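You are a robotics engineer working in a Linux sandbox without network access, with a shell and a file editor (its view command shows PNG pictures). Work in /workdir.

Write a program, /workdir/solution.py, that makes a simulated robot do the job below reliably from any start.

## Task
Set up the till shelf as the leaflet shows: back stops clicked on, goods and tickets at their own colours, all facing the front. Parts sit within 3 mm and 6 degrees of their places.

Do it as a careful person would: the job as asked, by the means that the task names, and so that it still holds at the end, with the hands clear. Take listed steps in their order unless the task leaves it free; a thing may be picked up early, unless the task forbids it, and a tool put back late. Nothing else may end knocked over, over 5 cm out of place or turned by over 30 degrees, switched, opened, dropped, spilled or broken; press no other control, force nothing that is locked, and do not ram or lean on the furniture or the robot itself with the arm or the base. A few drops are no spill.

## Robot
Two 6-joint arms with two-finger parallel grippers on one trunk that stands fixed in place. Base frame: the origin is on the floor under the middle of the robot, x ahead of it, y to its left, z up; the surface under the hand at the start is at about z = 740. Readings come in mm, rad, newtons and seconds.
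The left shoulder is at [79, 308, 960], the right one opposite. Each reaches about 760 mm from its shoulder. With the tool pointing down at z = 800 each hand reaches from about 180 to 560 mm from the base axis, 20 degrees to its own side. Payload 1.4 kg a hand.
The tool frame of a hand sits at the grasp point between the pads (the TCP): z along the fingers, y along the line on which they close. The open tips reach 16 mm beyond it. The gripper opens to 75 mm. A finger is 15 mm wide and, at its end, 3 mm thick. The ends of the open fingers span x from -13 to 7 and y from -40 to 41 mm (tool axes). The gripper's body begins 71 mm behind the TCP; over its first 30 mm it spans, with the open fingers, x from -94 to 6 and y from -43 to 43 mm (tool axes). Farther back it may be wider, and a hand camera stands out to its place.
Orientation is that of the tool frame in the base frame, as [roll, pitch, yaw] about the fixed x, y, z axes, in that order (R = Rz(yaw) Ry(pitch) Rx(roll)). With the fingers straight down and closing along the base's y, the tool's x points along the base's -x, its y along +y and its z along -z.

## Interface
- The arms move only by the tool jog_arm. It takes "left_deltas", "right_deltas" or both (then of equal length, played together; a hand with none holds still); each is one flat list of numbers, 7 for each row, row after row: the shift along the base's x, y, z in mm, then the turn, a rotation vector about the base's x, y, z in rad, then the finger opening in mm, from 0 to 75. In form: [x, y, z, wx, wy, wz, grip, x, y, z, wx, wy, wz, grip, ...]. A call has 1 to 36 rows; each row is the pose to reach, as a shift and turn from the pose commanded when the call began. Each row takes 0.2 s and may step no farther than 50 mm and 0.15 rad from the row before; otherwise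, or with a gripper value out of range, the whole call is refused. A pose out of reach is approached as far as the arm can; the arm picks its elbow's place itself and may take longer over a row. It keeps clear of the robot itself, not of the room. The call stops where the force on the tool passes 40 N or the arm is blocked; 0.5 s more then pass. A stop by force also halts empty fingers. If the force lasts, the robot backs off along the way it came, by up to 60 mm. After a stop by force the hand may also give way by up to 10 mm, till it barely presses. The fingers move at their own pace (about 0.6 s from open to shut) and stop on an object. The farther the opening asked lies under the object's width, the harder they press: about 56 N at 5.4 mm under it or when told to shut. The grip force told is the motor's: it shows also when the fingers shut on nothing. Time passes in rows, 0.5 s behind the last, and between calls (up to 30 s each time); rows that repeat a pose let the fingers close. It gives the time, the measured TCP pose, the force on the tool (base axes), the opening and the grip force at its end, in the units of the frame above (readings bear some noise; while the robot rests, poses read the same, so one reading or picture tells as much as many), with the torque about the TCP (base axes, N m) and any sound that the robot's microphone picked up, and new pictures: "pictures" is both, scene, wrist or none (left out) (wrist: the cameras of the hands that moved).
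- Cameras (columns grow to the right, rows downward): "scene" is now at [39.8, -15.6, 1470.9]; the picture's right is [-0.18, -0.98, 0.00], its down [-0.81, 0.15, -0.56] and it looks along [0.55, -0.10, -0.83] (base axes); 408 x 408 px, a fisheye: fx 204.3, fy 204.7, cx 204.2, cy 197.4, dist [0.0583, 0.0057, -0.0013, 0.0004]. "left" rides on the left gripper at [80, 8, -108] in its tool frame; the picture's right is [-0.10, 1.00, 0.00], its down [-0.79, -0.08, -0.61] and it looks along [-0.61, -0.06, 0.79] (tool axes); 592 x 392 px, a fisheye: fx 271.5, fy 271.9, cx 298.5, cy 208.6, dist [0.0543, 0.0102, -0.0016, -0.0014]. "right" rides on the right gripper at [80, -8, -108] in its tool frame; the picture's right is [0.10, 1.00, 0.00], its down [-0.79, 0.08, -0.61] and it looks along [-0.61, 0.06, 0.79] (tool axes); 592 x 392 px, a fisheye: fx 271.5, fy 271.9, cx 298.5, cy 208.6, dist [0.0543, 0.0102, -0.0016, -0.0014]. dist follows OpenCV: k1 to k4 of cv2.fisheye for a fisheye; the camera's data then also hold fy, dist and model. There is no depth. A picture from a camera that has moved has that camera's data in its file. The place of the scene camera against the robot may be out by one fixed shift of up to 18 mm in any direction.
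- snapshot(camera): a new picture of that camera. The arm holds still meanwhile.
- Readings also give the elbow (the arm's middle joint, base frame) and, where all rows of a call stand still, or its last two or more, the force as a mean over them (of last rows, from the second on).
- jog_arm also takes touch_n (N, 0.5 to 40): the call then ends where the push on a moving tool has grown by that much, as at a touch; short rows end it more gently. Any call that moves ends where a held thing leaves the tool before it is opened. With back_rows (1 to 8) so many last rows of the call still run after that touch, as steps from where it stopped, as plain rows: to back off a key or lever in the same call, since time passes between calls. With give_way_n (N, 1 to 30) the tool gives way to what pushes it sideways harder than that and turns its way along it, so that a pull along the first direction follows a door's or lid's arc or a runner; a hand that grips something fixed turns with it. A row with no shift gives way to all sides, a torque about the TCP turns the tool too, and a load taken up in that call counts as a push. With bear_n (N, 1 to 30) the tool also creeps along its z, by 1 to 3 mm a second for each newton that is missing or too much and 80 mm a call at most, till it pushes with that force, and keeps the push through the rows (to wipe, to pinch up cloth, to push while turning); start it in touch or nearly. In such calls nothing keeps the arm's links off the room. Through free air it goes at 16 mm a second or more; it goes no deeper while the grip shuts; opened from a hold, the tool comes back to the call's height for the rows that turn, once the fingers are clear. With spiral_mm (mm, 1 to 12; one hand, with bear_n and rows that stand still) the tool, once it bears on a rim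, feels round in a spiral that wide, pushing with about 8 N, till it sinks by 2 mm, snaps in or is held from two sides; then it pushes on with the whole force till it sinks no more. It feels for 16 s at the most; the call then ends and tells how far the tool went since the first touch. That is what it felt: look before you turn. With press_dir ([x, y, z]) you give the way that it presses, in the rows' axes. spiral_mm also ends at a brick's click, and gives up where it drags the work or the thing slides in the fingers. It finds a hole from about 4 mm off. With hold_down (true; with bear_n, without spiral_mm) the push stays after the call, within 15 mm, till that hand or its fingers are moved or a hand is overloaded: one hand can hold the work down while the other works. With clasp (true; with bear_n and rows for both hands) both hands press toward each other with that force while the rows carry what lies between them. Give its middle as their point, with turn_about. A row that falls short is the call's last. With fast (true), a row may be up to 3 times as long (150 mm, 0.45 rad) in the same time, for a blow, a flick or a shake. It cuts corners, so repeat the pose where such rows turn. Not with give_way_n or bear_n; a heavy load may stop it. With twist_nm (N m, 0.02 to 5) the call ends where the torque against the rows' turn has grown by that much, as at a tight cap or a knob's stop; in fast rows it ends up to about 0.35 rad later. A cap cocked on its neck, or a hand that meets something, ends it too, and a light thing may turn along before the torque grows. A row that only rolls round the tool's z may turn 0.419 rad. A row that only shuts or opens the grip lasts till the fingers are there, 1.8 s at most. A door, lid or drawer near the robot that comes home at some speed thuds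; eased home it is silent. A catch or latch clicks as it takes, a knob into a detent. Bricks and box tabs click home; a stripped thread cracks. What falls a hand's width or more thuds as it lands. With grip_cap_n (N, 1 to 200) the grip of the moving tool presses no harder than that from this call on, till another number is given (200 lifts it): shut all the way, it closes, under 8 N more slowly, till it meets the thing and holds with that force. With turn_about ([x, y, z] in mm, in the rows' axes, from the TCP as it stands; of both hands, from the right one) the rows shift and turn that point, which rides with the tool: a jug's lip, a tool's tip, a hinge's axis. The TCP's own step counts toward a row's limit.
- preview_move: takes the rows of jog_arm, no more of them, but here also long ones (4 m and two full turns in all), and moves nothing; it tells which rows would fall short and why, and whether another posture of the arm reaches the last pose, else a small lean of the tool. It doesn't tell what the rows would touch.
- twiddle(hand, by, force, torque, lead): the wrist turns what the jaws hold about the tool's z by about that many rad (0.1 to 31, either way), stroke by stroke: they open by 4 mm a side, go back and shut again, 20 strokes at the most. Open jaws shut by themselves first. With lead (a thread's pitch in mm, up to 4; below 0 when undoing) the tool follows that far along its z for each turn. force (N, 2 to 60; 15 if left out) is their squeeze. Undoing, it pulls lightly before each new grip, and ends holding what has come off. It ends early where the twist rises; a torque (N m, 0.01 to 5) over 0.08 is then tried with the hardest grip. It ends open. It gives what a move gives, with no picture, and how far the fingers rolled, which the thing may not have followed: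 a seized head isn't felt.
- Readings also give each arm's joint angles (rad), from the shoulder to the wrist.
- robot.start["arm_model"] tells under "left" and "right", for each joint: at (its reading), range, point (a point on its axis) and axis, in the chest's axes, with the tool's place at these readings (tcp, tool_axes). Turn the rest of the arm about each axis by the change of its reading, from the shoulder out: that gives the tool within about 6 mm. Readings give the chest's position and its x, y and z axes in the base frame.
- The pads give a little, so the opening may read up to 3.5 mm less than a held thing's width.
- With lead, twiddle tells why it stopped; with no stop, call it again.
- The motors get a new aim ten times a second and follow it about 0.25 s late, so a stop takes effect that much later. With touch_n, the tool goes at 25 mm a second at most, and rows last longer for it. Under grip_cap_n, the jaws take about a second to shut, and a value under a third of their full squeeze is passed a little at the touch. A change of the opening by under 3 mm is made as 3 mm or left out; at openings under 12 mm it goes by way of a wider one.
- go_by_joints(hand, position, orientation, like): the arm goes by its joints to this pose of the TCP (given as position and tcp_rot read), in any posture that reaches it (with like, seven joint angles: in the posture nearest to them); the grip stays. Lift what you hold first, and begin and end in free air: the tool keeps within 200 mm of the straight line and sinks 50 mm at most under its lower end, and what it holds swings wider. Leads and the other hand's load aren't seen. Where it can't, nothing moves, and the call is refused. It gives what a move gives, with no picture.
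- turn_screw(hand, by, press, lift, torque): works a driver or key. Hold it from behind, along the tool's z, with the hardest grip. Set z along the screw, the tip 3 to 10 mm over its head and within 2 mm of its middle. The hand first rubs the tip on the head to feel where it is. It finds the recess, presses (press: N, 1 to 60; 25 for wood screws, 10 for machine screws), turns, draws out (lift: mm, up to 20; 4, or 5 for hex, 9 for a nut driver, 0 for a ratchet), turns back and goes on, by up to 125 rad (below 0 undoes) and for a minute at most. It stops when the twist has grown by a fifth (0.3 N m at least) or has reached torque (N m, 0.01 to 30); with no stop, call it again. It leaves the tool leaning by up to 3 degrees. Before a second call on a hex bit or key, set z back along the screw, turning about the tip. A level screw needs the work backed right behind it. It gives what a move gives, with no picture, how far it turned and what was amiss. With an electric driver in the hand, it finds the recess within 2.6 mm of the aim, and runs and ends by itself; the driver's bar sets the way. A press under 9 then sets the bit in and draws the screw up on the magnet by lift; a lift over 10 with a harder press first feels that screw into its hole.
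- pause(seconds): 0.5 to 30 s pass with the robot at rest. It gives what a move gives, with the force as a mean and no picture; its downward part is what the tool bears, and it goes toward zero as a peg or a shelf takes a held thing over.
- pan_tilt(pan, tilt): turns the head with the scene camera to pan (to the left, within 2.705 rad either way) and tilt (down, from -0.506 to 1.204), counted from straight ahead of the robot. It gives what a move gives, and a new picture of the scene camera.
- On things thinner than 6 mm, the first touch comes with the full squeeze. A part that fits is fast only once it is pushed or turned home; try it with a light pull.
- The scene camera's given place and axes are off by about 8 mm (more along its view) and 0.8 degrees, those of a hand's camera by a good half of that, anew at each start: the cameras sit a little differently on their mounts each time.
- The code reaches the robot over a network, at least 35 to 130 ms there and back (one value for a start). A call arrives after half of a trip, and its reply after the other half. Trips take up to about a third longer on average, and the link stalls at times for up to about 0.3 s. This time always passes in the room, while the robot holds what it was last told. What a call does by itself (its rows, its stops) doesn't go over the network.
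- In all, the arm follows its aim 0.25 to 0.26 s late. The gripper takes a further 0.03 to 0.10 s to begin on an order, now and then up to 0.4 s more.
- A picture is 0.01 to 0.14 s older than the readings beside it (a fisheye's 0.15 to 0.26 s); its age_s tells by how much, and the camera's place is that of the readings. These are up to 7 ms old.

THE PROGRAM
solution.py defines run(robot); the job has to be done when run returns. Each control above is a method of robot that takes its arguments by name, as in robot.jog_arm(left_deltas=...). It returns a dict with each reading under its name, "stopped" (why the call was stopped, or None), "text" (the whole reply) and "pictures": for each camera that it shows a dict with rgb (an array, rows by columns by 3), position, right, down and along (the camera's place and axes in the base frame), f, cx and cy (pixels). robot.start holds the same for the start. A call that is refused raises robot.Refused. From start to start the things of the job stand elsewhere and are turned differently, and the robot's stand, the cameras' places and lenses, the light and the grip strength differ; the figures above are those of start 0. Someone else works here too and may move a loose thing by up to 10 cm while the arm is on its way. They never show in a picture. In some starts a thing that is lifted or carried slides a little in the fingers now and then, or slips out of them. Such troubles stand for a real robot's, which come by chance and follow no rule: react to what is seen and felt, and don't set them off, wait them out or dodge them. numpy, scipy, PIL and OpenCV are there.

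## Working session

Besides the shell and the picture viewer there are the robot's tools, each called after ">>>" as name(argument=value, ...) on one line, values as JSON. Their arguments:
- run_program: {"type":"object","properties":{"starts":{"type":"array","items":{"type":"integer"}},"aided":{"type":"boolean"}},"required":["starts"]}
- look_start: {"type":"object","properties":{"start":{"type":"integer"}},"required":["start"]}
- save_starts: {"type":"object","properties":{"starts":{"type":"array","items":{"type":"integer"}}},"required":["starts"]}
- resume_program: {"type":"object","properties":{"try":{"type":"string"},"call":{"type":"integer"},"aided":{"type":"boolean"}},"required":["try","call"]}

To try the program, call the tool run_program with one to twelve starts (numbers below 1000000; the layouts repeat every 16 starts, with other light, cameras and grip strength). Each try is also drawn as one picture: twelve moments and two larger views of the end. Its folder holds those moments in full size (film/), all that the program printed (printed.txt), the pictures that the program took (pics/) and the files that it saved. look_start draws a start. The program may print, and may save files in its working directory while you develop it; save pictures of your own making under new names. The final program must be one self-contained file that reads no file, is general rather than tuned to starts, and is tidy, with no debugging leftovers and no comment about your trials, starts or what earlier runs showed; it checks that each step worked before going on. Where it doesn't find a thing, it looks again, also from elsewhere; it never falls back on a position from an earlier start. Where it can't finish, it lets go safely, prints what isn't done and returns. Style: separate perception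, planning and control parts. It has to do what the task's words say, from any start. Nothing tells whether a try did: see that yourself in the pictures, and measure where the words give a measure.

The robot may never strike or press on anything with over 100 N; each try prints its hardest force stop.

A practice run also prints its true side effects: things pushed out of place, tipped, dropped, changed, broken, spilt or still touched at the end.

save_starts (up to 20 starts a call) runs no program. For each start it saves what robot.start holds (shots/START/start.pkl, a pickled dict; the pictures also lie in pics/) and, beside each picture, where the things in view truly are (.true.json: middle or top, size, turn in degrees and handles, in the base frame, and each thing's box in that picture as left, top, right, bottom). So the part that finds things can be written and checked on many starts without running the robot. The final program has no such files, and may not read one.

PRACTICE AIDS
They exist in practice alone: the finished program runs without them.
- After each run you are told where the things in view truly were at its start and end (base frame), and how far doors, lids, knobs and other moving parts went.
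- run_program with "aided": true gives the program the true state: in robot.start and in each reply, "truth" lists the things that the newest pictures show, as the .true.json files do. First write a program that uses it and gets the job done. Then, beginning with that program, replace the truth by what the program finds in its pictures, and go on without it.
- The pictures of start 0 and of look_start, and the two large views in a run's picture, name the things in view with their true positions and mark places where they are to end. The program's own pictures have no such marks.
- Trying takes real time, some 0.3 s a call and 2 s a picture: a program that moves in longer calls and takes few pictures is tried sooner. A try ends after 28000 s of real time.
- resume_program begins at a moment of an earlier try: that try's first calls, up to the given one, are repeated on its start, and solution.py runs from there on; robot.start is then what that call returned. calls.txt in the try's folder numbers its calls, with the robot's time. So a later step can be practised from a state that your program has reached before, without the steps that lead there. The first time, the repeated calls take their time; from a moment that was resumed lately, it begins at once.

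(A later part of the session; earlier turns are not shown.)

```bash
cd /workdir && cat src/c_vision.py src/c_vision2.py src/c_vision3.py
```

```text
# ======================================================================================
# Perception: pictures, outlines and pose fitting
# ======================================================================================

# Each colour is a line in the plane (log R/G, log B/G), from dull to rich, and a range of
# log brightness against the desk's.
HUES = {
    WHITE: ((-0.04, 0.0), (0.03, 0.02), (-0.45, 3.0)),
    DARK: ((-0.05, 0.06), (0.03, -0.02), (-4.0, -0.6)),
    PINK: ((0.33, 0.16), (0.85, 0.40), (-1.2, 3.0)),
    BLUE: ((-0.33, 0.27), (-1.10, 0.70), (-1.3, 3.0)),
    GREEN: ((-0.40, -0.27), (-0.95, -0.70), (-1.3, 3.0)),
    ORANGE: ((0.50, -0.38), (1.15, -0.75), (-1.3, 3.0)),
    WOOD: ((0.17, -0.27), (0.29, -0.45), (-1.2, 3.0)),
}
DESK_HUE = np.array([0.21, -0.33])


class Picture:
    """A fisheye picture with, for each pixel, the chance that it shows each colour."""

    def __init__(self, data):
        self.rgb = np.asarray(data['rgb'], np.uint8)
        self.focal = np.array([data['f'], data.get('fy', data['f'])], float)
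        self.centre = np.array([data['cx'], data['cy']], float)
        self.bend = np.asarray(data.get('dist', np.zeros(4)), float)
        u, _, v = np.linalg.svd(np.c_[data['right'], data['down'], data['along']])
        self.reported = pose(data['position'], u @ v)
        self.size = np.array(self.rgb.shape[1::-1])
        self.smooth = cv2.GaussianBlur(self.rgb.astype(np.float32), (0, 0), 0.7)
        self._classify()

    def _classify(self):
        logs = np.log(self.smooth + 6)
        light = logs.mean(2)
        hue = np.dstack([logs[..., 0] - logs[..., 1], logs[..., 2] - logs[..., 1]])
        desk = (np.abs(hue - DESK_HUE).max(2) < 0.13) & (light > 4.1)
        self.level = 4.8
        if desk.sum() > 1500:
            hue -= np.clip(0.7 * (np.median(hue[desk], 0) - DESK_HUE), -0.07, 0.07).astype(np.float32)
            self.level = float(np.percentile(light[desk], 65))
        light -= self.level
        costs = []
        for colour in range(len(HUES)):
            dull, rich, (darkest, lightest) = (np.array(v, np.float32) for v in HUES[colour])
            line, red, blue = rich - dull, hue[..., 0] - dull[0], hue[..., 1] - dull[1]
            along = np.clip((red * line[0] + blue * line[1]) / (line @ line), 0, 1)
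            costs.append(((red - along * line[0]) ** 2 + (blue - along * line[1]) ** 2) / 0.09 ** 2
                         + (np.maximum(darkest - light, 0) + np.maximum(light - lightest, 0)) ** 2 / 0.12 ** 2)
        costs = np.array(costs)
        weights = np.exp(-0.5 * np.minimum(costs - costs.min(0), 40))
        self.chance = weights / weights.sum(0)
        self.label = costs.argmin(0)

    def _spread(self, angle):
        square = angle * angle
        return 1 + square * (self.bend[0] + square * (self.bend[1] + square * (self.bend[2] + square * self.bend[3])))

    def project(self, points):
        """Pixels of points that are given in the camera's frame."""
        side = np.hypot(points[..., 0], points[..., 1]) + 1e-9
        angle = np.minimum(np.arctan2(side, points[..., 2]), 1.7)
        return points[..., :2] * (angle * self._spread(angle) / side)[..., None] * self.focal + self.centre

    def rays(self, pixels):
        flat = (np.asarray(pixels, float) - self.centre) / self.focal
        side = np.linalg.norm(flat, axis=-1) + 1e-12
        angle = side
        for _ in range(7):
            angle = side / self._spread(angle)
        return np.concatenate([flat * (np.sin(angle) / side)[..., None], np.cos(angle)[..., None]], -1)

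    def shows(self, pixels, margin=3):
        return (np.all((pixels > margin) & (pixels < self.size - 1 - margin), -1)
                & (np.linalg.norm((pixels - self.centre) / self.focal, axis=-1) < 1.10))

    def chance_at(self, pixels, colours):
        columns, rows = np.moveaxis(np.clip(np.rint(pixels).astype(int), 0, self.size - 1), -1, 0)
        return self.chance[colours, rows, columns]


def cast(things, camera, rays):
    """For rays in the camera's frame: the depth, and the thing, solid and colour that each meets."""
    depth, colour = np.full(len(rays), np.inf), np.full(len(rays), UNKNOWN)
    owner, solid = np.full(len(rays), -1), np.full(len(rays), -1)
    for i, (model, place) in enumerate(things):
        view = inverse(place) @ camera
        new_depth, new_solid = model.cast(view[:3, 3], rays @ view[:3, :3].T)
        nearer = new_depth < depth
        depth[nearer], owner[nearer], solid[nearer] = new_depth[nearer], i, new_solid[nearer]
        colour[nearer] = model.colours[new_solid[nearer]]
    return depth, owner, solid, colour


class Outline:
    """Points on the visible edges of one of the things, with the colours to both their sides."""

    def __init__(self, picture, camera, things, index, spacing=3.5):
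        model, place = things[index]
        view = inverse(camera) @ place
        facing = (model.normals @ inverse(view)[:3, 3] + model.offsets > 0)[model.edges[:, 2:4]]
        edges = model.edges[(facing.sum(1) == 1) | (facing.all(1) & model.sharp)]
        ends = model.points[edges[:, :2]]
        ends_seen = picture.project(apply(view, ends))
        lengths = np.minimum(np.linalg.norm(ends_seen[:, 0] - ends_seen[:, 1], axis=1), 400)
        counts = np.diff(np.rint(np.r_[0, np.cumsum(lengths)] / spacing)).astype(int)
        which = np.repeat(np.arange(len(edges)), counts)
        share = (np.arange(len(which)) - np.repeat(np.cumsum(counts) - counts, counts) + 0.5) / counts[which]
        self.edge, self.share, self.crowd = edges[which], share, counts[which]
        self.tangent = unit(ends[which, 1] - ends[which, 0])
        self.points = ends[which, 0] + share[:, None] * (ends[which, 1] - ends[which, 0])
        self.keep(picture.shows(picture.project(apply(view, self.points)), 4))

        pixels, normals = self.seen(picture, view)
        probes = pixels + normals * np.array([-1.8, -0.4, 0.4, 1.8])[:, None, None]
        depth, owner, solid, colour = (v.reshape(4, -1) for v in
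                                       cast(things, camera, picture.rays(probes.reshape(-1, 2))))
        own = (owner[1:3] == index) & (solid[1:3] == self.edge[:, 4])
        unhidden = depth[1:3].min(0) > np.linalg.norm(apply(view, self.points), axis=1) - 4
        self.before, self.behind = colour[1], colour[2]
        flush = (self.before == self.behind) & ~own.all(0)
        self.clean = (colour[0] == colour[1]) & (colour[2] == colour[3])
        self.keep(own.any(0) & unhidden & ~flush & (colour != MASKED).all(0))

    def keep(self, chosen):
        for name, values in vars(self).items():
            setattr(self, name, values[chosen])

    def seen(self, picture, view):
        pixels = picture.project(apply(view, self.points))
        along = unit(picture.project(apply(view, self.points + 0.3 * self.tangent)) - pixels)
        return pixels, along[:, ::-1] * [1, -1]

    def agreement(self, picture, pixels, normals, gap=2.0):
        """How well the colours to both sides of the pixels fit, from -1 to 1."""
        score = 0
        for mine, other, side in ((self.before, self.behind, -1), (self.behind, self.before, 1)):
            colours = np.maximum(mine, 0)
            contrast = (picture.chance_at(pixels + side * gap * normals, colours)
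                        - picture.chance_at(pixels - side * gap * normals, colours))
            score = score + contrast * np.where(mine < 0, 0, np.where(other < 0, 1, 0.5))
        return score

    def match(self, picture, view, reach):
        """The normals, the pixels where the picture has these edges, and the trust in each."""
        pixels, normals = self.seen(picture, view)
        steps = np.arange(-reach - 1.5, reach + 1.51, 0.5)
        line = pixels + steps[:, None, None] * normals
        along = normals[:, ::-1] * [1, -1]
        tones = sum(cv2.remap(picture.smooth, (line + side * along).astype(np.float32), None, cv2.INTER_LINEAR,
                              borderMode=cv2.BORDER_REPLICATE) for side in (-1, 0, 1)) / 3
        slope = np.linalg.norm(tones[4:] - tones[:-4], axis=2) / np.exp(picture.level)
        steps, line = steps[3:-3], line[3:-3]
        lower, middle, upper = slope[:-2], slope[1:-1], slope[2:]
        crease = self.before == self.behind
        fitting = np.where(crease, 0.3 * (reach <= 2.5), np.maximum(self.agreement(picture, line, normals), 0))
        trust = fitting * np.clip((middle - 0.04) / 0.12, 0, 1) * ((middle >= lower) & (middle > upper))
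        best = np.argmax(trust * np.exp(-0.5 * (steps[:, None] / reach) ** 2) * (0.5 + np.minimum(middle, 0.5)), 0)
        at = (best, np.arange(len(best)))
        fine = 0.25 * (upper[at] - lower[at]) / np.maximum(2 * middle[at] - upper[at] - lower[at], 1e-6)
        found = pixels + (steps[best] + np.clip(fine, -0.25, 0.25))[:, None] * normals
        return normals, found, trust[at] * np.where(self.clean, 1, 0.5)


def pixel_rates(picture, points, normals):
    """How far a pixel moves along its normal for each mm that its point moves, in camera axes."""
    pixels = picture.project(points)
    return pixels, np.stack([np.sum((picture.project(points + 0.05 * axis) - pixels) * normals, 1) / 0.05
                             for axis in np.eye(3)], 1)
# How far the place of a thing may be off: x, y, z, roll, pitch, yaw.
SPREAD_GUESSED = np.array([8, 8, 0.05, 0.01 * DEG, 0.01 * DEG, 20 * DEG])
SPREAD_STANDING = np.array([2.5, 2.5, 0.05, 0.01 * DEG, 0.01 * DEG, 4 * DEG])
SPREAD_SLOTTED = np.array([0.5, 0.5, 0.2, 0.6 * DEG, 0.3 * DEG, 0.4 * DEG])
SPREAD_FRESH = np.array([1.5, 1.5, 1.5, 2 * DEG, 2 * DEG, 2.5 * DEG])
DESK_AREA = np.array([[240.0, -620.0], [800.0, 800.0]])
SUPPORT_NEEDED, POINTS_NEEDED = 0.4, 22


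class Thing:
    """A model at a place. A thing that is fixed has no spread."""

    def __init__(self, name, model, place, spread=None):
        self.name, self.model, self.place, self.spread = name, model, place, spread


class View:
    """Fits a camera and things to one picture. Riders are things that move with the camera."""

    def __init__(self, picture, camera, doubt, things, riders=()):
        self.picture, self.camera, self.riders = picture, camera, list(riders)
        self.things = list(things) + self.riders
        self.expected, self.doubt, self.doubt_left = camera, doubt, doubt
        self.support, self.count = {}, {}

    def outline(self, thing, spacing=3.5):
        scene = [(other.model, other.place) for other in self.things]
        return Outline(self.picture, self.camera, scene, self.things.index(thing), spacing)

    def coloured_outline(self, thing, spacing):
        outline = self.outline(thing, spacing)
        outline.keep(outline.before != outline.behind)
        return outline

    def traced(self):
        return [thing for thing in self.things if len(thing.model.edges)]

    def shows(self, thing):
        return self.count.get(thing, 0) >= POINTS_NEEDED and self.support[thing] >= SUPPORT_NEEDED

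    def lacks(self, thing):
        return self.count.get(thing, 0) >= POINTS_NEEDED and self.support[thing] < SUPPORT_NEEDED

    def move_camera(self, camera):
        for rider in self.riders:
            rider.place = camera @ inverse(self.camera) @ rider.place
        self.camera = camera

    def steer(self, reach):
        """Turns the camera by the shift of the picture, up to reach pixels, that fits best."""
        steps = np.arange(-reach, reach + 1, 3.0)
        shifts, scores, seen = grid(steps, steps), 0, [np.empty((0, 2))]
        for thing in self.traced():
            if thing not in self.riders:
                outline = self.coloured_outline(thing, 7)
                pixels, normals = outline.seen(self.picture, inverse(self.camera) @ thing.place)
                scores = scores + outline.agreement(self.picture, pixels + shifts[:, None], normals, 3.5).sum(1)
                seen.append(pixels)
        pixels = np.vstack(seen)
        if len(pixels) > 10:
            shift = shifts[np.argmax(scores * (1 - 0.15 * np.sum(shifts ** 2, 1) / reach ** 2))]
            correction = Rotation.align_vectors(self.picture.rays(pixels), self.picture.rays(pixels + shift))[0]
            self.move_camera(self.camera @ pose(rotation=correction.as_matrix()))

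    def try_places(self, thing, places, shifts):
        """Puts the thing at the best of these places, each with each shift, and gives the score."""
        best, best_place = -np.inf, thing.place
        to_camera = inverse(self.camera)
        pixel = norm(apply(places[0], thing.model.centre) - self.camera[:3, 3]) / self.picture.focal[0]
        for thing.place in places:
            outline = self.coloured_outline(thing, 2 if pixel > 2 else 4)
            _, normals = outline.seen(self.picture, to_camera @ thing.place)
            pixels = self.picture.project(apply(to_camera, apply(thing.place, outline.points) + shifts[:, None]))
            scores = outline.agreement(self.picture, pixels, normals, 1.5 if pixel > 2 else 2.5).sum(1)
            scores = scores / (len(normals) + 12)
            if scores.max() > best:
                best, best_place = scores.max(), shifted(thing.place, shifts[scores.argmax()])
        thing.place = best_place
        return best

    def try_standing(self, thing, spot, radius, yaws):
        steps = np.linspace(-radius, radius, 11)
        return self.try_places(thing, [upright(*spot, DESK_Z, yaw) for yaw in yaws], grid(steps, steps, [0]))

    def place_roughly(self, thing, radius, yaws):
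        """Moves a standing thing to the best fit near its place, if there is a fair one."""
        place = thing.place
        if self.try_standing(thing, place[:2, 3], radius, yaws) < 0.3:
            thing.place = place

    def likely_spots(self, thing, count=4):
        """Free spots on the desk where the picture has the thing's colour."""
        spots = grid(*(np.arange(low, high, 8.0) for low, high in DESK_AREA.T))
        for other in self.things:
            if other is not thing and other not in self.riders:
                inside = apply(inverse(other.place), np.c_[spots, np.full(len(spots), DESK_Z + 10)])
                near = np.flatnonzero(np.linalg.norm(inside - other.model.centre, axis=1) < other.model.radius + 20)
                spots = np.delete(spots, near[other.model.distance(inside[near]) < 14], 0)
        half = thing.model.high[0] - thing.model.low[0]
        core = grid([-0.2 * half[0], 0.2 * half[0]], [-0.22 * half[1], 0.22 * half[1]],
                    np.linspace(0.1, 0.92, 5) * half[2])
        pixels = self.picture.project(apply(inverse(self.camera), np.c_[spots, np.full(len(spots), DESK_Z)][:, None]
                                            + core))
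        inside = self.picture.shows(pixels, 0)
        own, white = ((self.picture.chance_at(pixels, colour) * inside).mean(1)
                      for colour in (thing.model.colours[0], WHITE))
        scores = own + 0.7 * np.minimum(white, own) * (WHITE in thing.model.colours)
        found = []
        while len(found) < count and scores.max() > 0.25:
            found.append(spots[scores.argmax()])
            scores[np.linalg.norm(spots - found[-1], axis=1) < 35] = 0
        return found

    def find_standing(self, thing, yaws, near=None):
        """Searches the desk, or its part near a point, for a thing, and gives the score."""
        best, best_place = 0.0, thing.place
        for spot in self.likely_spots(thing):
            if near is None or norm(spot - near[:2]) < 160:
                score = self.try_standing(thing, spot, 20, yaws)
                if score > best:
                    best, best_place = score, thing.place
        thing.place = best_place
        return best

    def refine(self, reaches):
        """Fits the camera and all places at once. What the picture does not bear out stays where it was."""
        frame = lambda thing: self.camera if thing in self.riders else np.eye(4)
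        before = {thing: inverse(frame(thing)) @ thing.place for thing in self.traced()}
        for index, reach in enumerate(reaches):
            if index in (0, len(reaches) // 2):
                outlines = {thing: self.outline(thing) for thing in before}
                outlines = {thing: outline for thing, outline in outlines.items() if len(outline.points) > 3}
            matches = {thing: outline.match(self.picture, inverse(self.camera) @ thing.place, reach)
                       for thing, outline in outlines.items()}
            for _ in range(2):
                misses = self._step(outlines, matches, {thing: frame(thing) @ before[thing] for thing in before},
                                    max(0.5, reach / 3))
        self.support, self.count = {}, {}
        for thing, outline in outlines.items():
            coloured = (outline.before != outline.behind) & outline.clean
            self.count[thing] = int(coloured.sum())
            self.support[thing] = float(np.sum((np.abs(misses[thing]) < 1) * np.minimum(2 * matches[thing][2], 1)
                                               * coloured) / max(coloured.sum(), 1))
            if not self.shows(thing):
                thing.place = frame(thing) @ before[thing]

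    def _step(self, outlines, matches, priors, softness):
        free = [thing for thing in outlines if thing.spread is not None]
        columns = {thing: np.arange(6) + 6 * (i + 1) for i, thing in enumerate(free)}
        normal, pull, misses = np.zeros((6 * len(free) + 6,) * 2), np.zeros(6 * len(free) + 6), {}
        normal[:6, :6] = np.linalg.inv(self.doubt)
        pull[:6] = normal[:6, :6] @ difference(self.expected, self.camera)
        for thing in free:
            normal[columns[thing], columns[thing]] = thing.spread ** -2
            pull[columns[thing]] = difference(priors[thing], thing.place) / thing.spread ** 2
        for thing, outline in outlines.items():
            normals, found, trust = matches[thing]
            points = apply(thing.place, outline.points)
            pixels, rates = pixel_rates(self.picture, apply(inverse(self.camera), points), normals)
            rates = rates @ self.camera[:3, :3].T
            misses[thing] = np.sum((found - pixels) * normals, 1)
            weights = trust / (1 + (misses[thing] / softness) ** 2) / (1 + outline.crowd / 15) / softness
            slopes = -np.c_[rates, np.cross(points - self.camera[:3, 3], rates)] * (thing not in self.riders)
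            used = np.arange(6)
            if thing in columns:
                slopes = np.c_[slopes, rates, np.cross(points - thing.place[:3, 3], rates)]
                used = np.r_[used, columns[thing]]
            normal[np.ix_(used, used)] += slopes.T @ (slopes * weights[:, None])
            pull[used] += slopes.T @ (weights * misses[thing])
        covariance = np.linalg.inv(normal)
        change = covariance @ pull
        for thing in free:
            thing.place = nudged(thing.place, change[columns[thing]])
        self.move_camera(nudged(self.camera, change[:6]))
        self.doubt_left = covariance[:6, :6]
        return misses


def find_shelf(picture):
    """The rough place of the shelf, by its three stripes, and how well they fit."""
    points = np.vstack([grid(np.linspace(-62, 62, 5), [y - 16, y + 16], [FLOOR_Z]) for y in LANE_Y.values()])
    colours = np.repeat(list(LANE_Y), 10)
    spots = grid(*(np.arange(low, high, 8.0) for low, high in DESK_AREA.T), [DESK_Z])
    best, best_place = 0.0, None
    for yaw in np.arange(-40, 41, 10) * DEG:
        seen = apply(inverse(picture.reported), spots[:, None] + points @ turn((0, 0, yaw)).T)
        scores = picture.chance_at(picture.project(seen), colours).mean(1)
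        if scores.max() > best:
            best, best_place = scores.max(), upright(*spots[scores > scores.max() - 0.04].mean(0), yaw)
    return best_place, best


def nominal_mount(side):
    """The hand camera's pose in the tool's frame, and its doubt."""
    sign = 1 if side == 'left' else -1
    u, _, v = np.linalg.svd(np.c_[[-0.10 * sign, 1, 0], [-0.79, -0.08 * sign, -0.61], [-0.61, -0.06 * sign, 0.79]])
    doubt = np.eye(6) * (0.45 * DEG) ** 2
    doubt[:3, :3] = u @ v @ np.diag([3.0, 3.0, 7.0]) ** 2 @ (u @ v).T
    return pose((80, 8 * sign, -108), u @ v), doubt


def measure_mount(picture, side, opening):
    """The hand camera's true pose in the tool's frame, from the outlines of the fingers."""
    fingers = Thing('fingers', Model([Solid(shape, DARK) for shape in finger_shapes(opening)]), pose())
    body = Thing('hand', Model([Solid(block((-94, 12), (-75, 75), (-110, -50)), MASKED, traced=False)]), pose())
    view = View(picture, *nominal_mount(side), [fingers, body])
    view.refine((22, 16, 12, 8))
    view.refine((6, 4, 3, 2, 1.5, 1.5))
    return view.camera
class Part(Thing):
    def __init__(self, kind, place, spread):
        super().__init__(kind.name, kind.model, place, spread)
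        self.kind = kind


@functools.lru_cache(maxsize=None)
def hand_mask(opening):
    shapes = finger_shapes(opening, 1.2) + [block((-94, 12), (-75, 75), (-110, -50))]
    return Model([Solid(shape, MASKED, traced=False) for shape in shapes])


class Bench:
    """What is known of the shelf and the parts. All places count from the shelf as it was first seen."""

    def __init__(self, picture, place):
        self.shelf = Thing('shelf', SHELF, place, np.array([30, 30, 0.05, 1e-4, 1e-4, 0.2]))
        view = View(picture, picture.reported, np.diag([1, 1, 8, 0.6 * DEG, 0.6 * DEG, 0.3 * DEG]) ** 2, [self.shelf])
        view.refine((4, 3, 2, 2, 1.5, 1.5))
        self.shelf.spread, place = None, self.shelf.place
        self.scene_error = inverse(picture.reported) @ view.camera
        self.parts = [Part(DIVIDER_KIND, place @ pose((0, y, RACK_Z)), SPREAD_SLOTTED) for y in DIVIDER_RACK_Y]
        slots = [place @ pose((x, TICKET_RACK_Y, RACK_Z)) for x in TICKET_RACK_X]
        face = grid([-1.5], np.linspace(-20, 20, 9), [32, 36, 40])
        seen = [picture.project(apply(inverse(view.camera) @ slot, face)) for slot in slots]
        colours = max(itertools.permutations(TICKET_KINDS),
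                      key=lambda order: sum(picture.chance_at(*pair).sum() for pair in zip(seen, order)))
        self.parts += [Part(TICKET_KINDS[colour], slot, SPREAD_SLOTTED) for colour, slot in zip(colours, slots)]
        self.things = [self.shelf, Thing('racks', RACKS, place)] + self.parts

    def add(self, part):
        self.parts.append(part)
        self.things.append(part)

    def forget(self, part):
        self.parts.remove(part)
        self.things.remove(part)

    def missing(self, goals):
        kinds = [goal.kind for goal in goals]
        for part in self.parts:
            kinds.remove(part.kind)
        return kinds

    def scene_view(self, picture):
        doubt = np.diag([1, 1, 1, 0.3 * DEG, 0.3 * DEG, 0.3 * DEG]) ** 2
        view = View(picture, picture.reported @ self.scene_error, doubt, [self.shelf])
        view.refine((3, 2, 1.5, 1.5))
        view.things = list(self.things)
        return view

    def search(self, view, kinds):
        """Looks over the desk for parts of these kinds, and adds those that it finds."""
        found = []
        for kind in sorted(kinds, key=lambda kind: -kind.model.high[:, 2].max()):
            part = Part(kind, pose(), SPREAD_GUESSED)
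            view.things.append(part)
            if view.find_standing(part, np.array([-30, 0, 30]) * DEG) > 0.2:
                found.append(part)
            else:
                view.things.remove(part)
        for part in found:
            if view.try_standing(part, part.place[:2, 3], 8, np.arange(-45, 46, 15) * DEG) > 0.27:
                self.add(part)

    def look(self, arm, picture, focus=None):
        """Fits a hand camera's picture, and updates the arm's model, its grip and the places of the parts."""
        camera, doubt, _ = arm.model.camera(arm.joints)
        riders = [Thing('hand', hand_mask(round(arm.opening)), arm.tool())] + [arm.load] * bool(arm.load)
        sights = {thing: apply(inverse(camera) @ thing.place, thing.model.centre) for thing in self.things}
        things = [thing for thing, sight in sights.items() if thing is not arm.load and norm(sight) < 620
                  and sight[2] + thing.model.radius > 0.4 * norm(sight)]
        view = View(picture, camera, doubt, things, riders)
        if not arm.model.calibrated:
            view.steer(66)
            view.refine((12, 10, 8, 6))
        for part in sorted(set(things) & set(self.parts), key=lambda part: norm(sights[part])):
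            if part.spread is SPREAD_GUESSED and norm(sights[part]) < 420:
                view.place_roughly(part, 14, np.arange(-48, 49, 12) * DEG)
            elif part is focus and part.spread is SPREAD_STANDING:
                view.place_roughly(part, 10, yaw_of(part.place) + np.array([-10, 0, 10]) * DEG)
        view.refine((8, 6, 4, 3, 2, 1.5))
        log('look', arm, view, camera, focus)  # dev
        if any(view.shows(thing) for thing in things):
            arm.model.learn(arm.joints, view)
            arm.model.calibrated |= view.shows(self.shelf)
        if arm.load:
            arm.grip = arm.model.mount @ inverse(view.camera) @ arm.load.place
        for part in self.parts:
            if part.spread is SPREAD_GUESSED and view.shows(part) and norm(sights[part]) < 420:
                part.spread = SPREAD_STANDING
        return view
```

```bash
cd /workdir && cat src/d_kinematics.py src/e_planning.py
```

```text
# ======================================================================================
# Planning: the arms' kinematics
# ======================================================================================

SIGN = {'left': 1, 'right': -1}
UPPER_ARM, FOREARM, FOREARM_RISE, WRIST_LINK = 264.0, 245.0, 60.0, 74.0
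TOOL_ON_WRIST = np.array([44.0, 0.0, 166.3])
TOOL_AXES = np.array([[0.0, 0.0, 1.0], [0.0, 1.0, 0.0], [-1.0, 0.0, 0.0]])
JOINT_LOW = np.array([-2.0, -1.43, 0.5, -1.43, -1.43, -1.95])
JOINT_HIGH = np.array([2.0, 1.95, 2.95, 1.43, 1.43, 1.95])
LONGEST_SPAN = 505.0


def tool_axes(yaw=0.0, tilt=0.0):
    """Fingers down and closing along y, then tilted forward, then turned about the vertical."""
    return turn((0, 0, yaw)) @ turn((0, np.pi / 2 - tilt, 0)) @ TOOL_AXES


def shoulder(side):
    return np.array([60.0, 300.0 * SIGN[side], 960.0])


def linkage(side, joints):
    """The tool's pose, and a point and the axis of each joint."""
    base = turn((0, 0, joints[0]))
    upper, fore, link = (base @ turn((0, angle - np.pi / 2, 0)) for angle in np.cumsum(joints[1:4]))
    hand = link @ turn((0, 0, joints[4])) @ turn((joints[5], 0, 0)) @ TOOL_AXES
    points = np.cumsum([shoulder(side), 20 * base[:, 0], UPPER_ARM * upper[:, 0],
                        fore @ (FOREARM, 0, FOREARM_RISE), WRIST_LINK * link[:, 0], np.zeros(3)], 0)
    axes = np.array([base[:, 2], base[:, 1], base[:, 1], base[:, 1], link[:, 2], hand[:, 2]])
    return pose(points[5] + hand @ TOOL_ON_WRIST, hand), points, axes


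def tool_at(side, joints):
    return linkage(side, joints)[0]


def jacobian(side, joints, point=None):
    """The twist at a point (the tool's if none) for each rad of each joint."""
    tool, points, axes = linkage(side, joints)
    return np.c_[np.cross(axes, (tool[:3, 3] if point is None else point) - points), axes].T


def joints_for(side, tool, longest=LONGEST_SPAN):
    """The joint angles for a pose of the tool, or the nearest ones, and the reach to spare in mm."""
    wrist = tool[:3, 3] - tool[:3, :3] @ TOOL_ON_WRIST - shoulder(side)
    yaw = np.arctan2(wrist[1], wrist[0])
    x_axis, _, z_axis = tool[:3, :3].T @ turn((0, 0, yaw))
    pitch = np.arctan2(-z_axis[2], z_axis[0])
    out = np.hypot(wrist[0], wrist[1]) - 20 - WRIST_LINK * np.cos(pitch)
    up = wrist[2] + WRIST_LINK * np.sin(pitch)
    forearm, span = np.hypot(FOREARM, FOREARM_RISE), np.clip(np.hypot(out, up), 1.0, longest)
    at_elbow, at_shoulder = np.arccos(np.clip(
        [(UPPER_ARM ** 2 + forearm ** 2 - span ** 2) / (2 * UPPER_ARM * forearm),
         (UPPER_ARM ** 2 + span ** 2 - forearm ** 2) / (2 * UPPER_ARM * span)], -1, 1))
    lift = np.pi / 2 - np.arctan2(up, out) - at_shoulder
    elbow = np.pi - at_elbow + np.arctan2(FOREARM_RISE, FOREARM)
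    under = -np.array([np.sin(pitch), 0, np.cos(pitch)])
    roll = np.arctan2(np.cross(under, x_axis) @ z_axis, under @ x_axis)
    joints = np.array([yaw, lift, elbow, pitch - lift - elbow + np.pi / 2, np.arcsin(np.clip(z_axis[1], -1, 1)), roll])
    return joints, min(longest - np.hypot(out, up), 200 * np.minimum(joints - JOINT_LOW, JOINT_HIGH - joints).min())


class ArmModel:
    """Where an arm truly is. A Kalman filter learns the errors of its six joints and of its base from pictures."""

    def __init__(self, side, mount):
        self.side, self.mount = side, mount
        self.errors = np.zeros(9)
        self.doubt = np.diag([0.015, 0.015, 0.015, 0.025, 0.025, 0.025, 15.0, 15.0, 6.0]) ** 2
        self.calibrated = False

    def tool(self, joints):
        return shifted(tool_at(self.side, joints + self.errors[:6]), self.errors[6:])

    def reach(self, tool):
        """The joint readings that bring the tool to a pose, or near to it, and the reach to spare."""
        joints, spare = joints_for(self.side, shifted(tool, -self.errors[6:]))
        return np.clip(joints, JOINT_LOW, JOINT_HIGH) - self.errors[:6], spare

    def exactly(self, tool):
        """The same for a pose that may lie a little beyond the planned reach."""
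        return joints_for(self.side, shifted(tool, -self.errors[6:]), LONGEST_SPAN + 6)[0] - self.errors[:6]

    def rates(self, joints, point):
        return jacobian(self.side, joints + self.errors[:6], point - self.errors[6:])

    def camera(self, joints):
        """The hand camera's pose, its doubt, and its rates by the errors."""
        camera = self.tool(joints) @ self.mount
        rates = np.c_[self.rates(joints, camera[:3, 3]), np.eye(6, 3)]
        return camera, rates @ self.doubt @ rates.T + np.diag([0.1] * 3 + [3e-4] * 3) ** 2, rates

    def wander(self, change):
        """The errors drift as the posture changes."""
        self.doubt[np.diag_indices(6)] += 0.009 ** 2 * (np.abs(change) + 0.3 * np.abs(change).max()) + 0.001 ** 2

    def learn(self, joints, view):
        _, doubt, rates = self.camera(joints)
        gain = self.doubt @ rates.T @ np.linalg.inv(doubt)
        for _ in range(3):
            self.errors += gain @ difference(view.camera, self.tool(joints) @ self.mount)
        self.doubt -= gain @ (doubt - view.doubt_left) @ gain.T
# ======================================================================================
# Planning: grasps and routes
# ======================================================================================

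STAND = Model([Solid(block((-150, 178), (-480, 480), (DESK_Z, 905)), DARK)])
HAND_BALLS = np.vstack([np.c_[grid([-78, -44, -10], [-31, 0, 31], [-87]), np.full(9, 19)],
                        [(-44, 0, -125, 38), (-44, 0, -166, 44), (15, 0, -120, 16), (45, 0, -120, 18),
                         (80, 0, -108, 26), (92, 0, -124, 26)]])
STANDOFF, LIFT, TRAVEL_MARGIN = 62.0, 30.0, 18.0
PARKED = {side: joints_for(side, pose((110, 510 * sign, 1030), tool_axes(76 * DEG * sign)))[0]
          for side, sign in SIGN.items()}


@functools.lru_cache(maxsize=None)
def hand_balls(opening):
    """The hand as balls (x, y, z, radius) in the tool's frame."""
    return np.vstack([skin(Model([Solid(shape, DARK) for shape in finger_shapes(opening)])), HAND_BALLS])


def loaded_balls(kind, grip):
    return np.vstack([hand_balls(kind.width), np.c_[apply(grip, kind.skin[:, :3]), kind.skin[:, 3]]])


class Room:
    """The desk, the robot's stand and the things on the desk, as obstacles."""

    def __init__(self, things, arm):
        self.obstacles = [(thing.model, inverse(thing.place)) for thing in things]
        self.obstacles.append((STAND, pose(-arm.errors[6:])))

    def clearance(self, tools, balls):
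        """For each pose of the tool, the least gap around the balls, up to 30 mm."""
        tools = np.array(tools)
        centres = balls[:, :3] @ tools[:, :3, :3].transpose(0, 2, 1) + tools[:, None, :3, 3]
        radii = np.broadcast_to(balls[:, 3], centres.shape[:2])
        gaps = np.minimum(centres[..., 2] - DESK_Z - radii, 30)
        corners = block(*np.c_[centres.min((0, 1)) - 75, centres.max((0, 1)) + 75])
        for model, to_model in self.obstacles:
            low, high, around = model.low.min(0), model.high.max(0), apply(to_model, corners)
            if np.all(around.min(0) < high) and np.all(around.max(0) > low):
                local = apply(to_model, centres)
                boxed = np.linalg.norm(np.maximum(np.maximum(low - local, local - high), 0), axis=2) - radii
                near = boxed <= np.maximum(gaps.min(1, keepdims=True), 0)
                if near.any():
                    gaps[near] = np.minimum(gaps[near], model.distance(local[near]) - radii[near])
        return gaps.min(1)


def tightness(gap):
    return np.inf if gap < 0.3 else max(10 - gap, 0) ** 2 / 4


def way_out(arm, room, tool, opening):
    """The cost and the end of the best straight way on which the open hand leaves a pose, or comes to it."""
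    best = np.inf, None
    for preference, share in enumerate((0.65, 1.0, 0.2)):
        back = unit((1 - share) * UP - share * tool[:3, 2])
        tools = [shifted(tool, back * length) for length in np.linspace(0, STANDOFF, 6)]
        if arm.reach(tools[-1])[1] >= 0:
            gaps = room.clearance(tools, hand_balls(opening))
            cost = tightness(gaps.min()) + tightness(gaps[2:].min()) + preference
            if cost < best[0]:
                best = cost, tools[-1]
            if cost < preference + 1:
                break
    return best


class Transfer:
    """One way to bring a part to a goal: the arm, the tool's pose on the part, and where it comes from."""

    def __init__(self, arm, part, goal, grasp, standoff, cost):
        self.arm, self.part, self.goal, self.grasp, self.standoff, self.cost = arm, part, goal, grasp, standoff, cost


def plan_direct(arm, things, part, goal):
    """The best transfer by this arm with one grasp, or None."""
    kind, best = part.kind, None
    others = [thing for thing in things if thing is not part]
    before, after = Room(things, arm), Room(others + [Thing(kind.name, kind.model, goal.place)], arm)
    options = []
    for yaw, tilt in itertools.product(kind.yaws, kind.tilts):
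        grasp = pose(kind.hold, tool_axes(yaw, tilt)) @ pose(-kind.pad)
        ends = [part.place @ grasp, shifted(part.place @ grasp, LIFT * UP), goal.place @ grasp,
                goal.at(goal.hover) @ grasp]
        spare = min(arm.reach(tool)[1] for tool in ends)
        if spare >= 0 and not (goal.clicks and tilt > 46 * DEG):
            cost = (abs(tilt - 22 * DEG) / (5 * DEG) + (max(tilt - 38 * DEG, 0) / (5 * DEG)) ** 2
                    + abs(yaw) / (10 * DEG) + max(25 - spare, 0) ** 2 / 100)
            options.append((cost, grasp))
    for cost, grasp in sorted(options, key=lambda option: option[0]):
        if best and cost >= best.cost:
            break
        taking, standoff = way_out(arm, before, part.place @ grasp, kind.opening)
        if taking < np.inf:
            cost += taking + way_out(arm, after, goal.place @ grasp, kind.release)[0]
            if cost < (best.cost if best else np.inf):
                best = Transfer(arm, part, goal, grasp, standoff, cost)
    return best


def resting_spots(things, part):
    """Free spots on the near part of the desk, the nearest to the part first."""
    spots = grid(np.arange(330, 500, 40.0), np.arange(-400, 561, 40.0), [DESK_Z + 10])
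    for thing in things:
        if thing is not part:
            spots = spots[thing.model.distance(apply(inverse(thing.place), spots)) > part.model.radius + 20]
    return spots[np.argsort(np.linalg.norm(spots - part.place[:3, 3], axis=1)), :2]


def cheapest(transfers):
    return min(filter(None, transfers), key=lambda transfer: transfer.cost, default=None)


def plan_transfer(arms, things, part, goal, favourite=None):
    """A transfer to the goal, or to a spot on the desk from which the goal can be reached, or None."""
    def best_of(things, part, goal):
        transfers = list(filter(None, (plan_direct(arm, things, part, goal) for arm in arms)))
        for transfer in transfers:
            transfer.cost += 6 * (favourite is not None and transfer.arm is not favourite)
        return cheapest(transfers)

    direct = best_of(things, part, goal)
    if direct:
        return direct
    relays, others = [], [thing for thing in things if thing is not part]
    spots = resting_spots(things, part)
    for spot in spots[np.argsort(np.linalg.norm(spots - (part.place[:2, 3] + goal.place[:2, 3]) / 2, axis=1))]:
        rest = resting_goal(part.kind, *spot, yaw_of(goal.place))
        rested = Part(part.kind, rest.place, None)
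        second = best_of(others + [rested], rested, goal)
        first = second and best_of(things, part, rest)
        if first:
            first.cost += second.cost + 40
            relays.append(first)
            if len(relays) == 6:
                break
    return cheapest(relays)


def sampled(arm, vias, spacing=14.0):
    """Poses of the tool along straight lines in joint space, and the way gone up to each."""
    tools = [arm.tool(vias[0])]
    for start, end in zip(vias, vias[1:]):
        count = int(max(distance_between(arm.tool(end), tools[-1]), 250 * np.abs(end - start).max()) / spacing) + 1
        tools += [arm.tool(joints) for joints in np.linspace(start, end, count + 1)[1:]]
    return tools, np.r_[0, np.cumsum(np.linalg.norm(np.diff(np.array(tools)[:, :3, 3], axis=0), axis=1))]


def plan_route(arm, room, start, end, balls):
    """The vias in joint space of a short route that keeps clear of all things, or None."""
    first, last = arm.tool(start), arm.tool(end)
    first_gap, last_gap = room.clearance([first, last], balls)

    def shortfall(vias):
        tools, gone = sampled(arm, [start] + vias + [end])
        needed = np.minimum(first_gap - 1 + 0.25 * np.maximum(gone - 25, 0),
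                            last_gap - 1 + 0.25 * np.maximum(gone[-1] - gone - 25, 0))
        return max((np.minimum(needed, TRAVEL_MARGIN) - room.clearance(tools, balls)).max(), 0)

    def raised(tool, rise, back=0.0):
        inward = unit((shoulder(arm.side) - tool[:3, 3]) * [1, 1, 0])
        return [arm.reach(shifted(tool, rise * UP + back * inward))[0]] if rise or back else []

    def length(vias):
        return np.linalg.norm(np.diff([arm.tool(joints)[:3, 3] for joints in [start] + vias + [end]], axis=0),
                              axis=1).sum() + 25 * len(vias)

    lowest = min((tool[2, :3] @ balls[:, :3].T + tool[2, 3] - balls[:, 3]).min() for tool in (first, last))
    routes = [[]]
    for height in min(first[2, 3], last[2, 3]) - lowest + DESK_Z + np.array([70, 110, 150, 185, 230]):
        rises = [max(height - tool[2, 3], 0) for tool in (first, last)]
        for out, into in itertools.product((0, 1, 2), repeat=2):
            routes.append(raised(first, rises[0] * (out > 0), 70 * (out == 2))
                          + raised(last, rises[1] * (into > 0), 70 * (into == 2)))
    best, best_shortfall = None, np.inf
    for vias in sorted({np.array(vias).tobytes(): vias for vias in routes}.values(), key=length):
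        lacking = shortfall(vias)
        if lacking < best_shortfall:
            best, best_shortfall = vias, lacking
        if lacking == 0:
            return vias + [end]
    chance = np.random.default_rng(0)
    best = list(np.linspace(start, end, 5)[1:-1]) if len(best) < 2 else best
    for _ in range(150):
        vias = [np.clip(via + chance.normal(0, chance.choice([0, 0.05, 0.15]), 6), JOINT_LOW + [0, 0, 0.15, 0, 0, 0],
                        JOINT_HIGH) for via in best]
        lacking = shortfall(vias)
        if lacking < best_shortfall:
            best, best_shortfall = vias, lacking
        if best_shortfall < 1:
            break
    return best + [end] if best_shortfall < 6 else None


def vantage(arm, point, height=225.0, swing=0.0):
    """Joint readings from which the hand camera looks down on a point."""
    away = point - shoulder(arm.side)
    yaw = np.arctan2(away[1], away[0]) + swing
    position = np.r_[point[:2] - 120 * np.array([np.cos(yaw), np.sin(yaw)]), DESK_Z + height]
    return arm.reach(pose(position, tool_axes(yaw, 15 * DEG)))[0]
```

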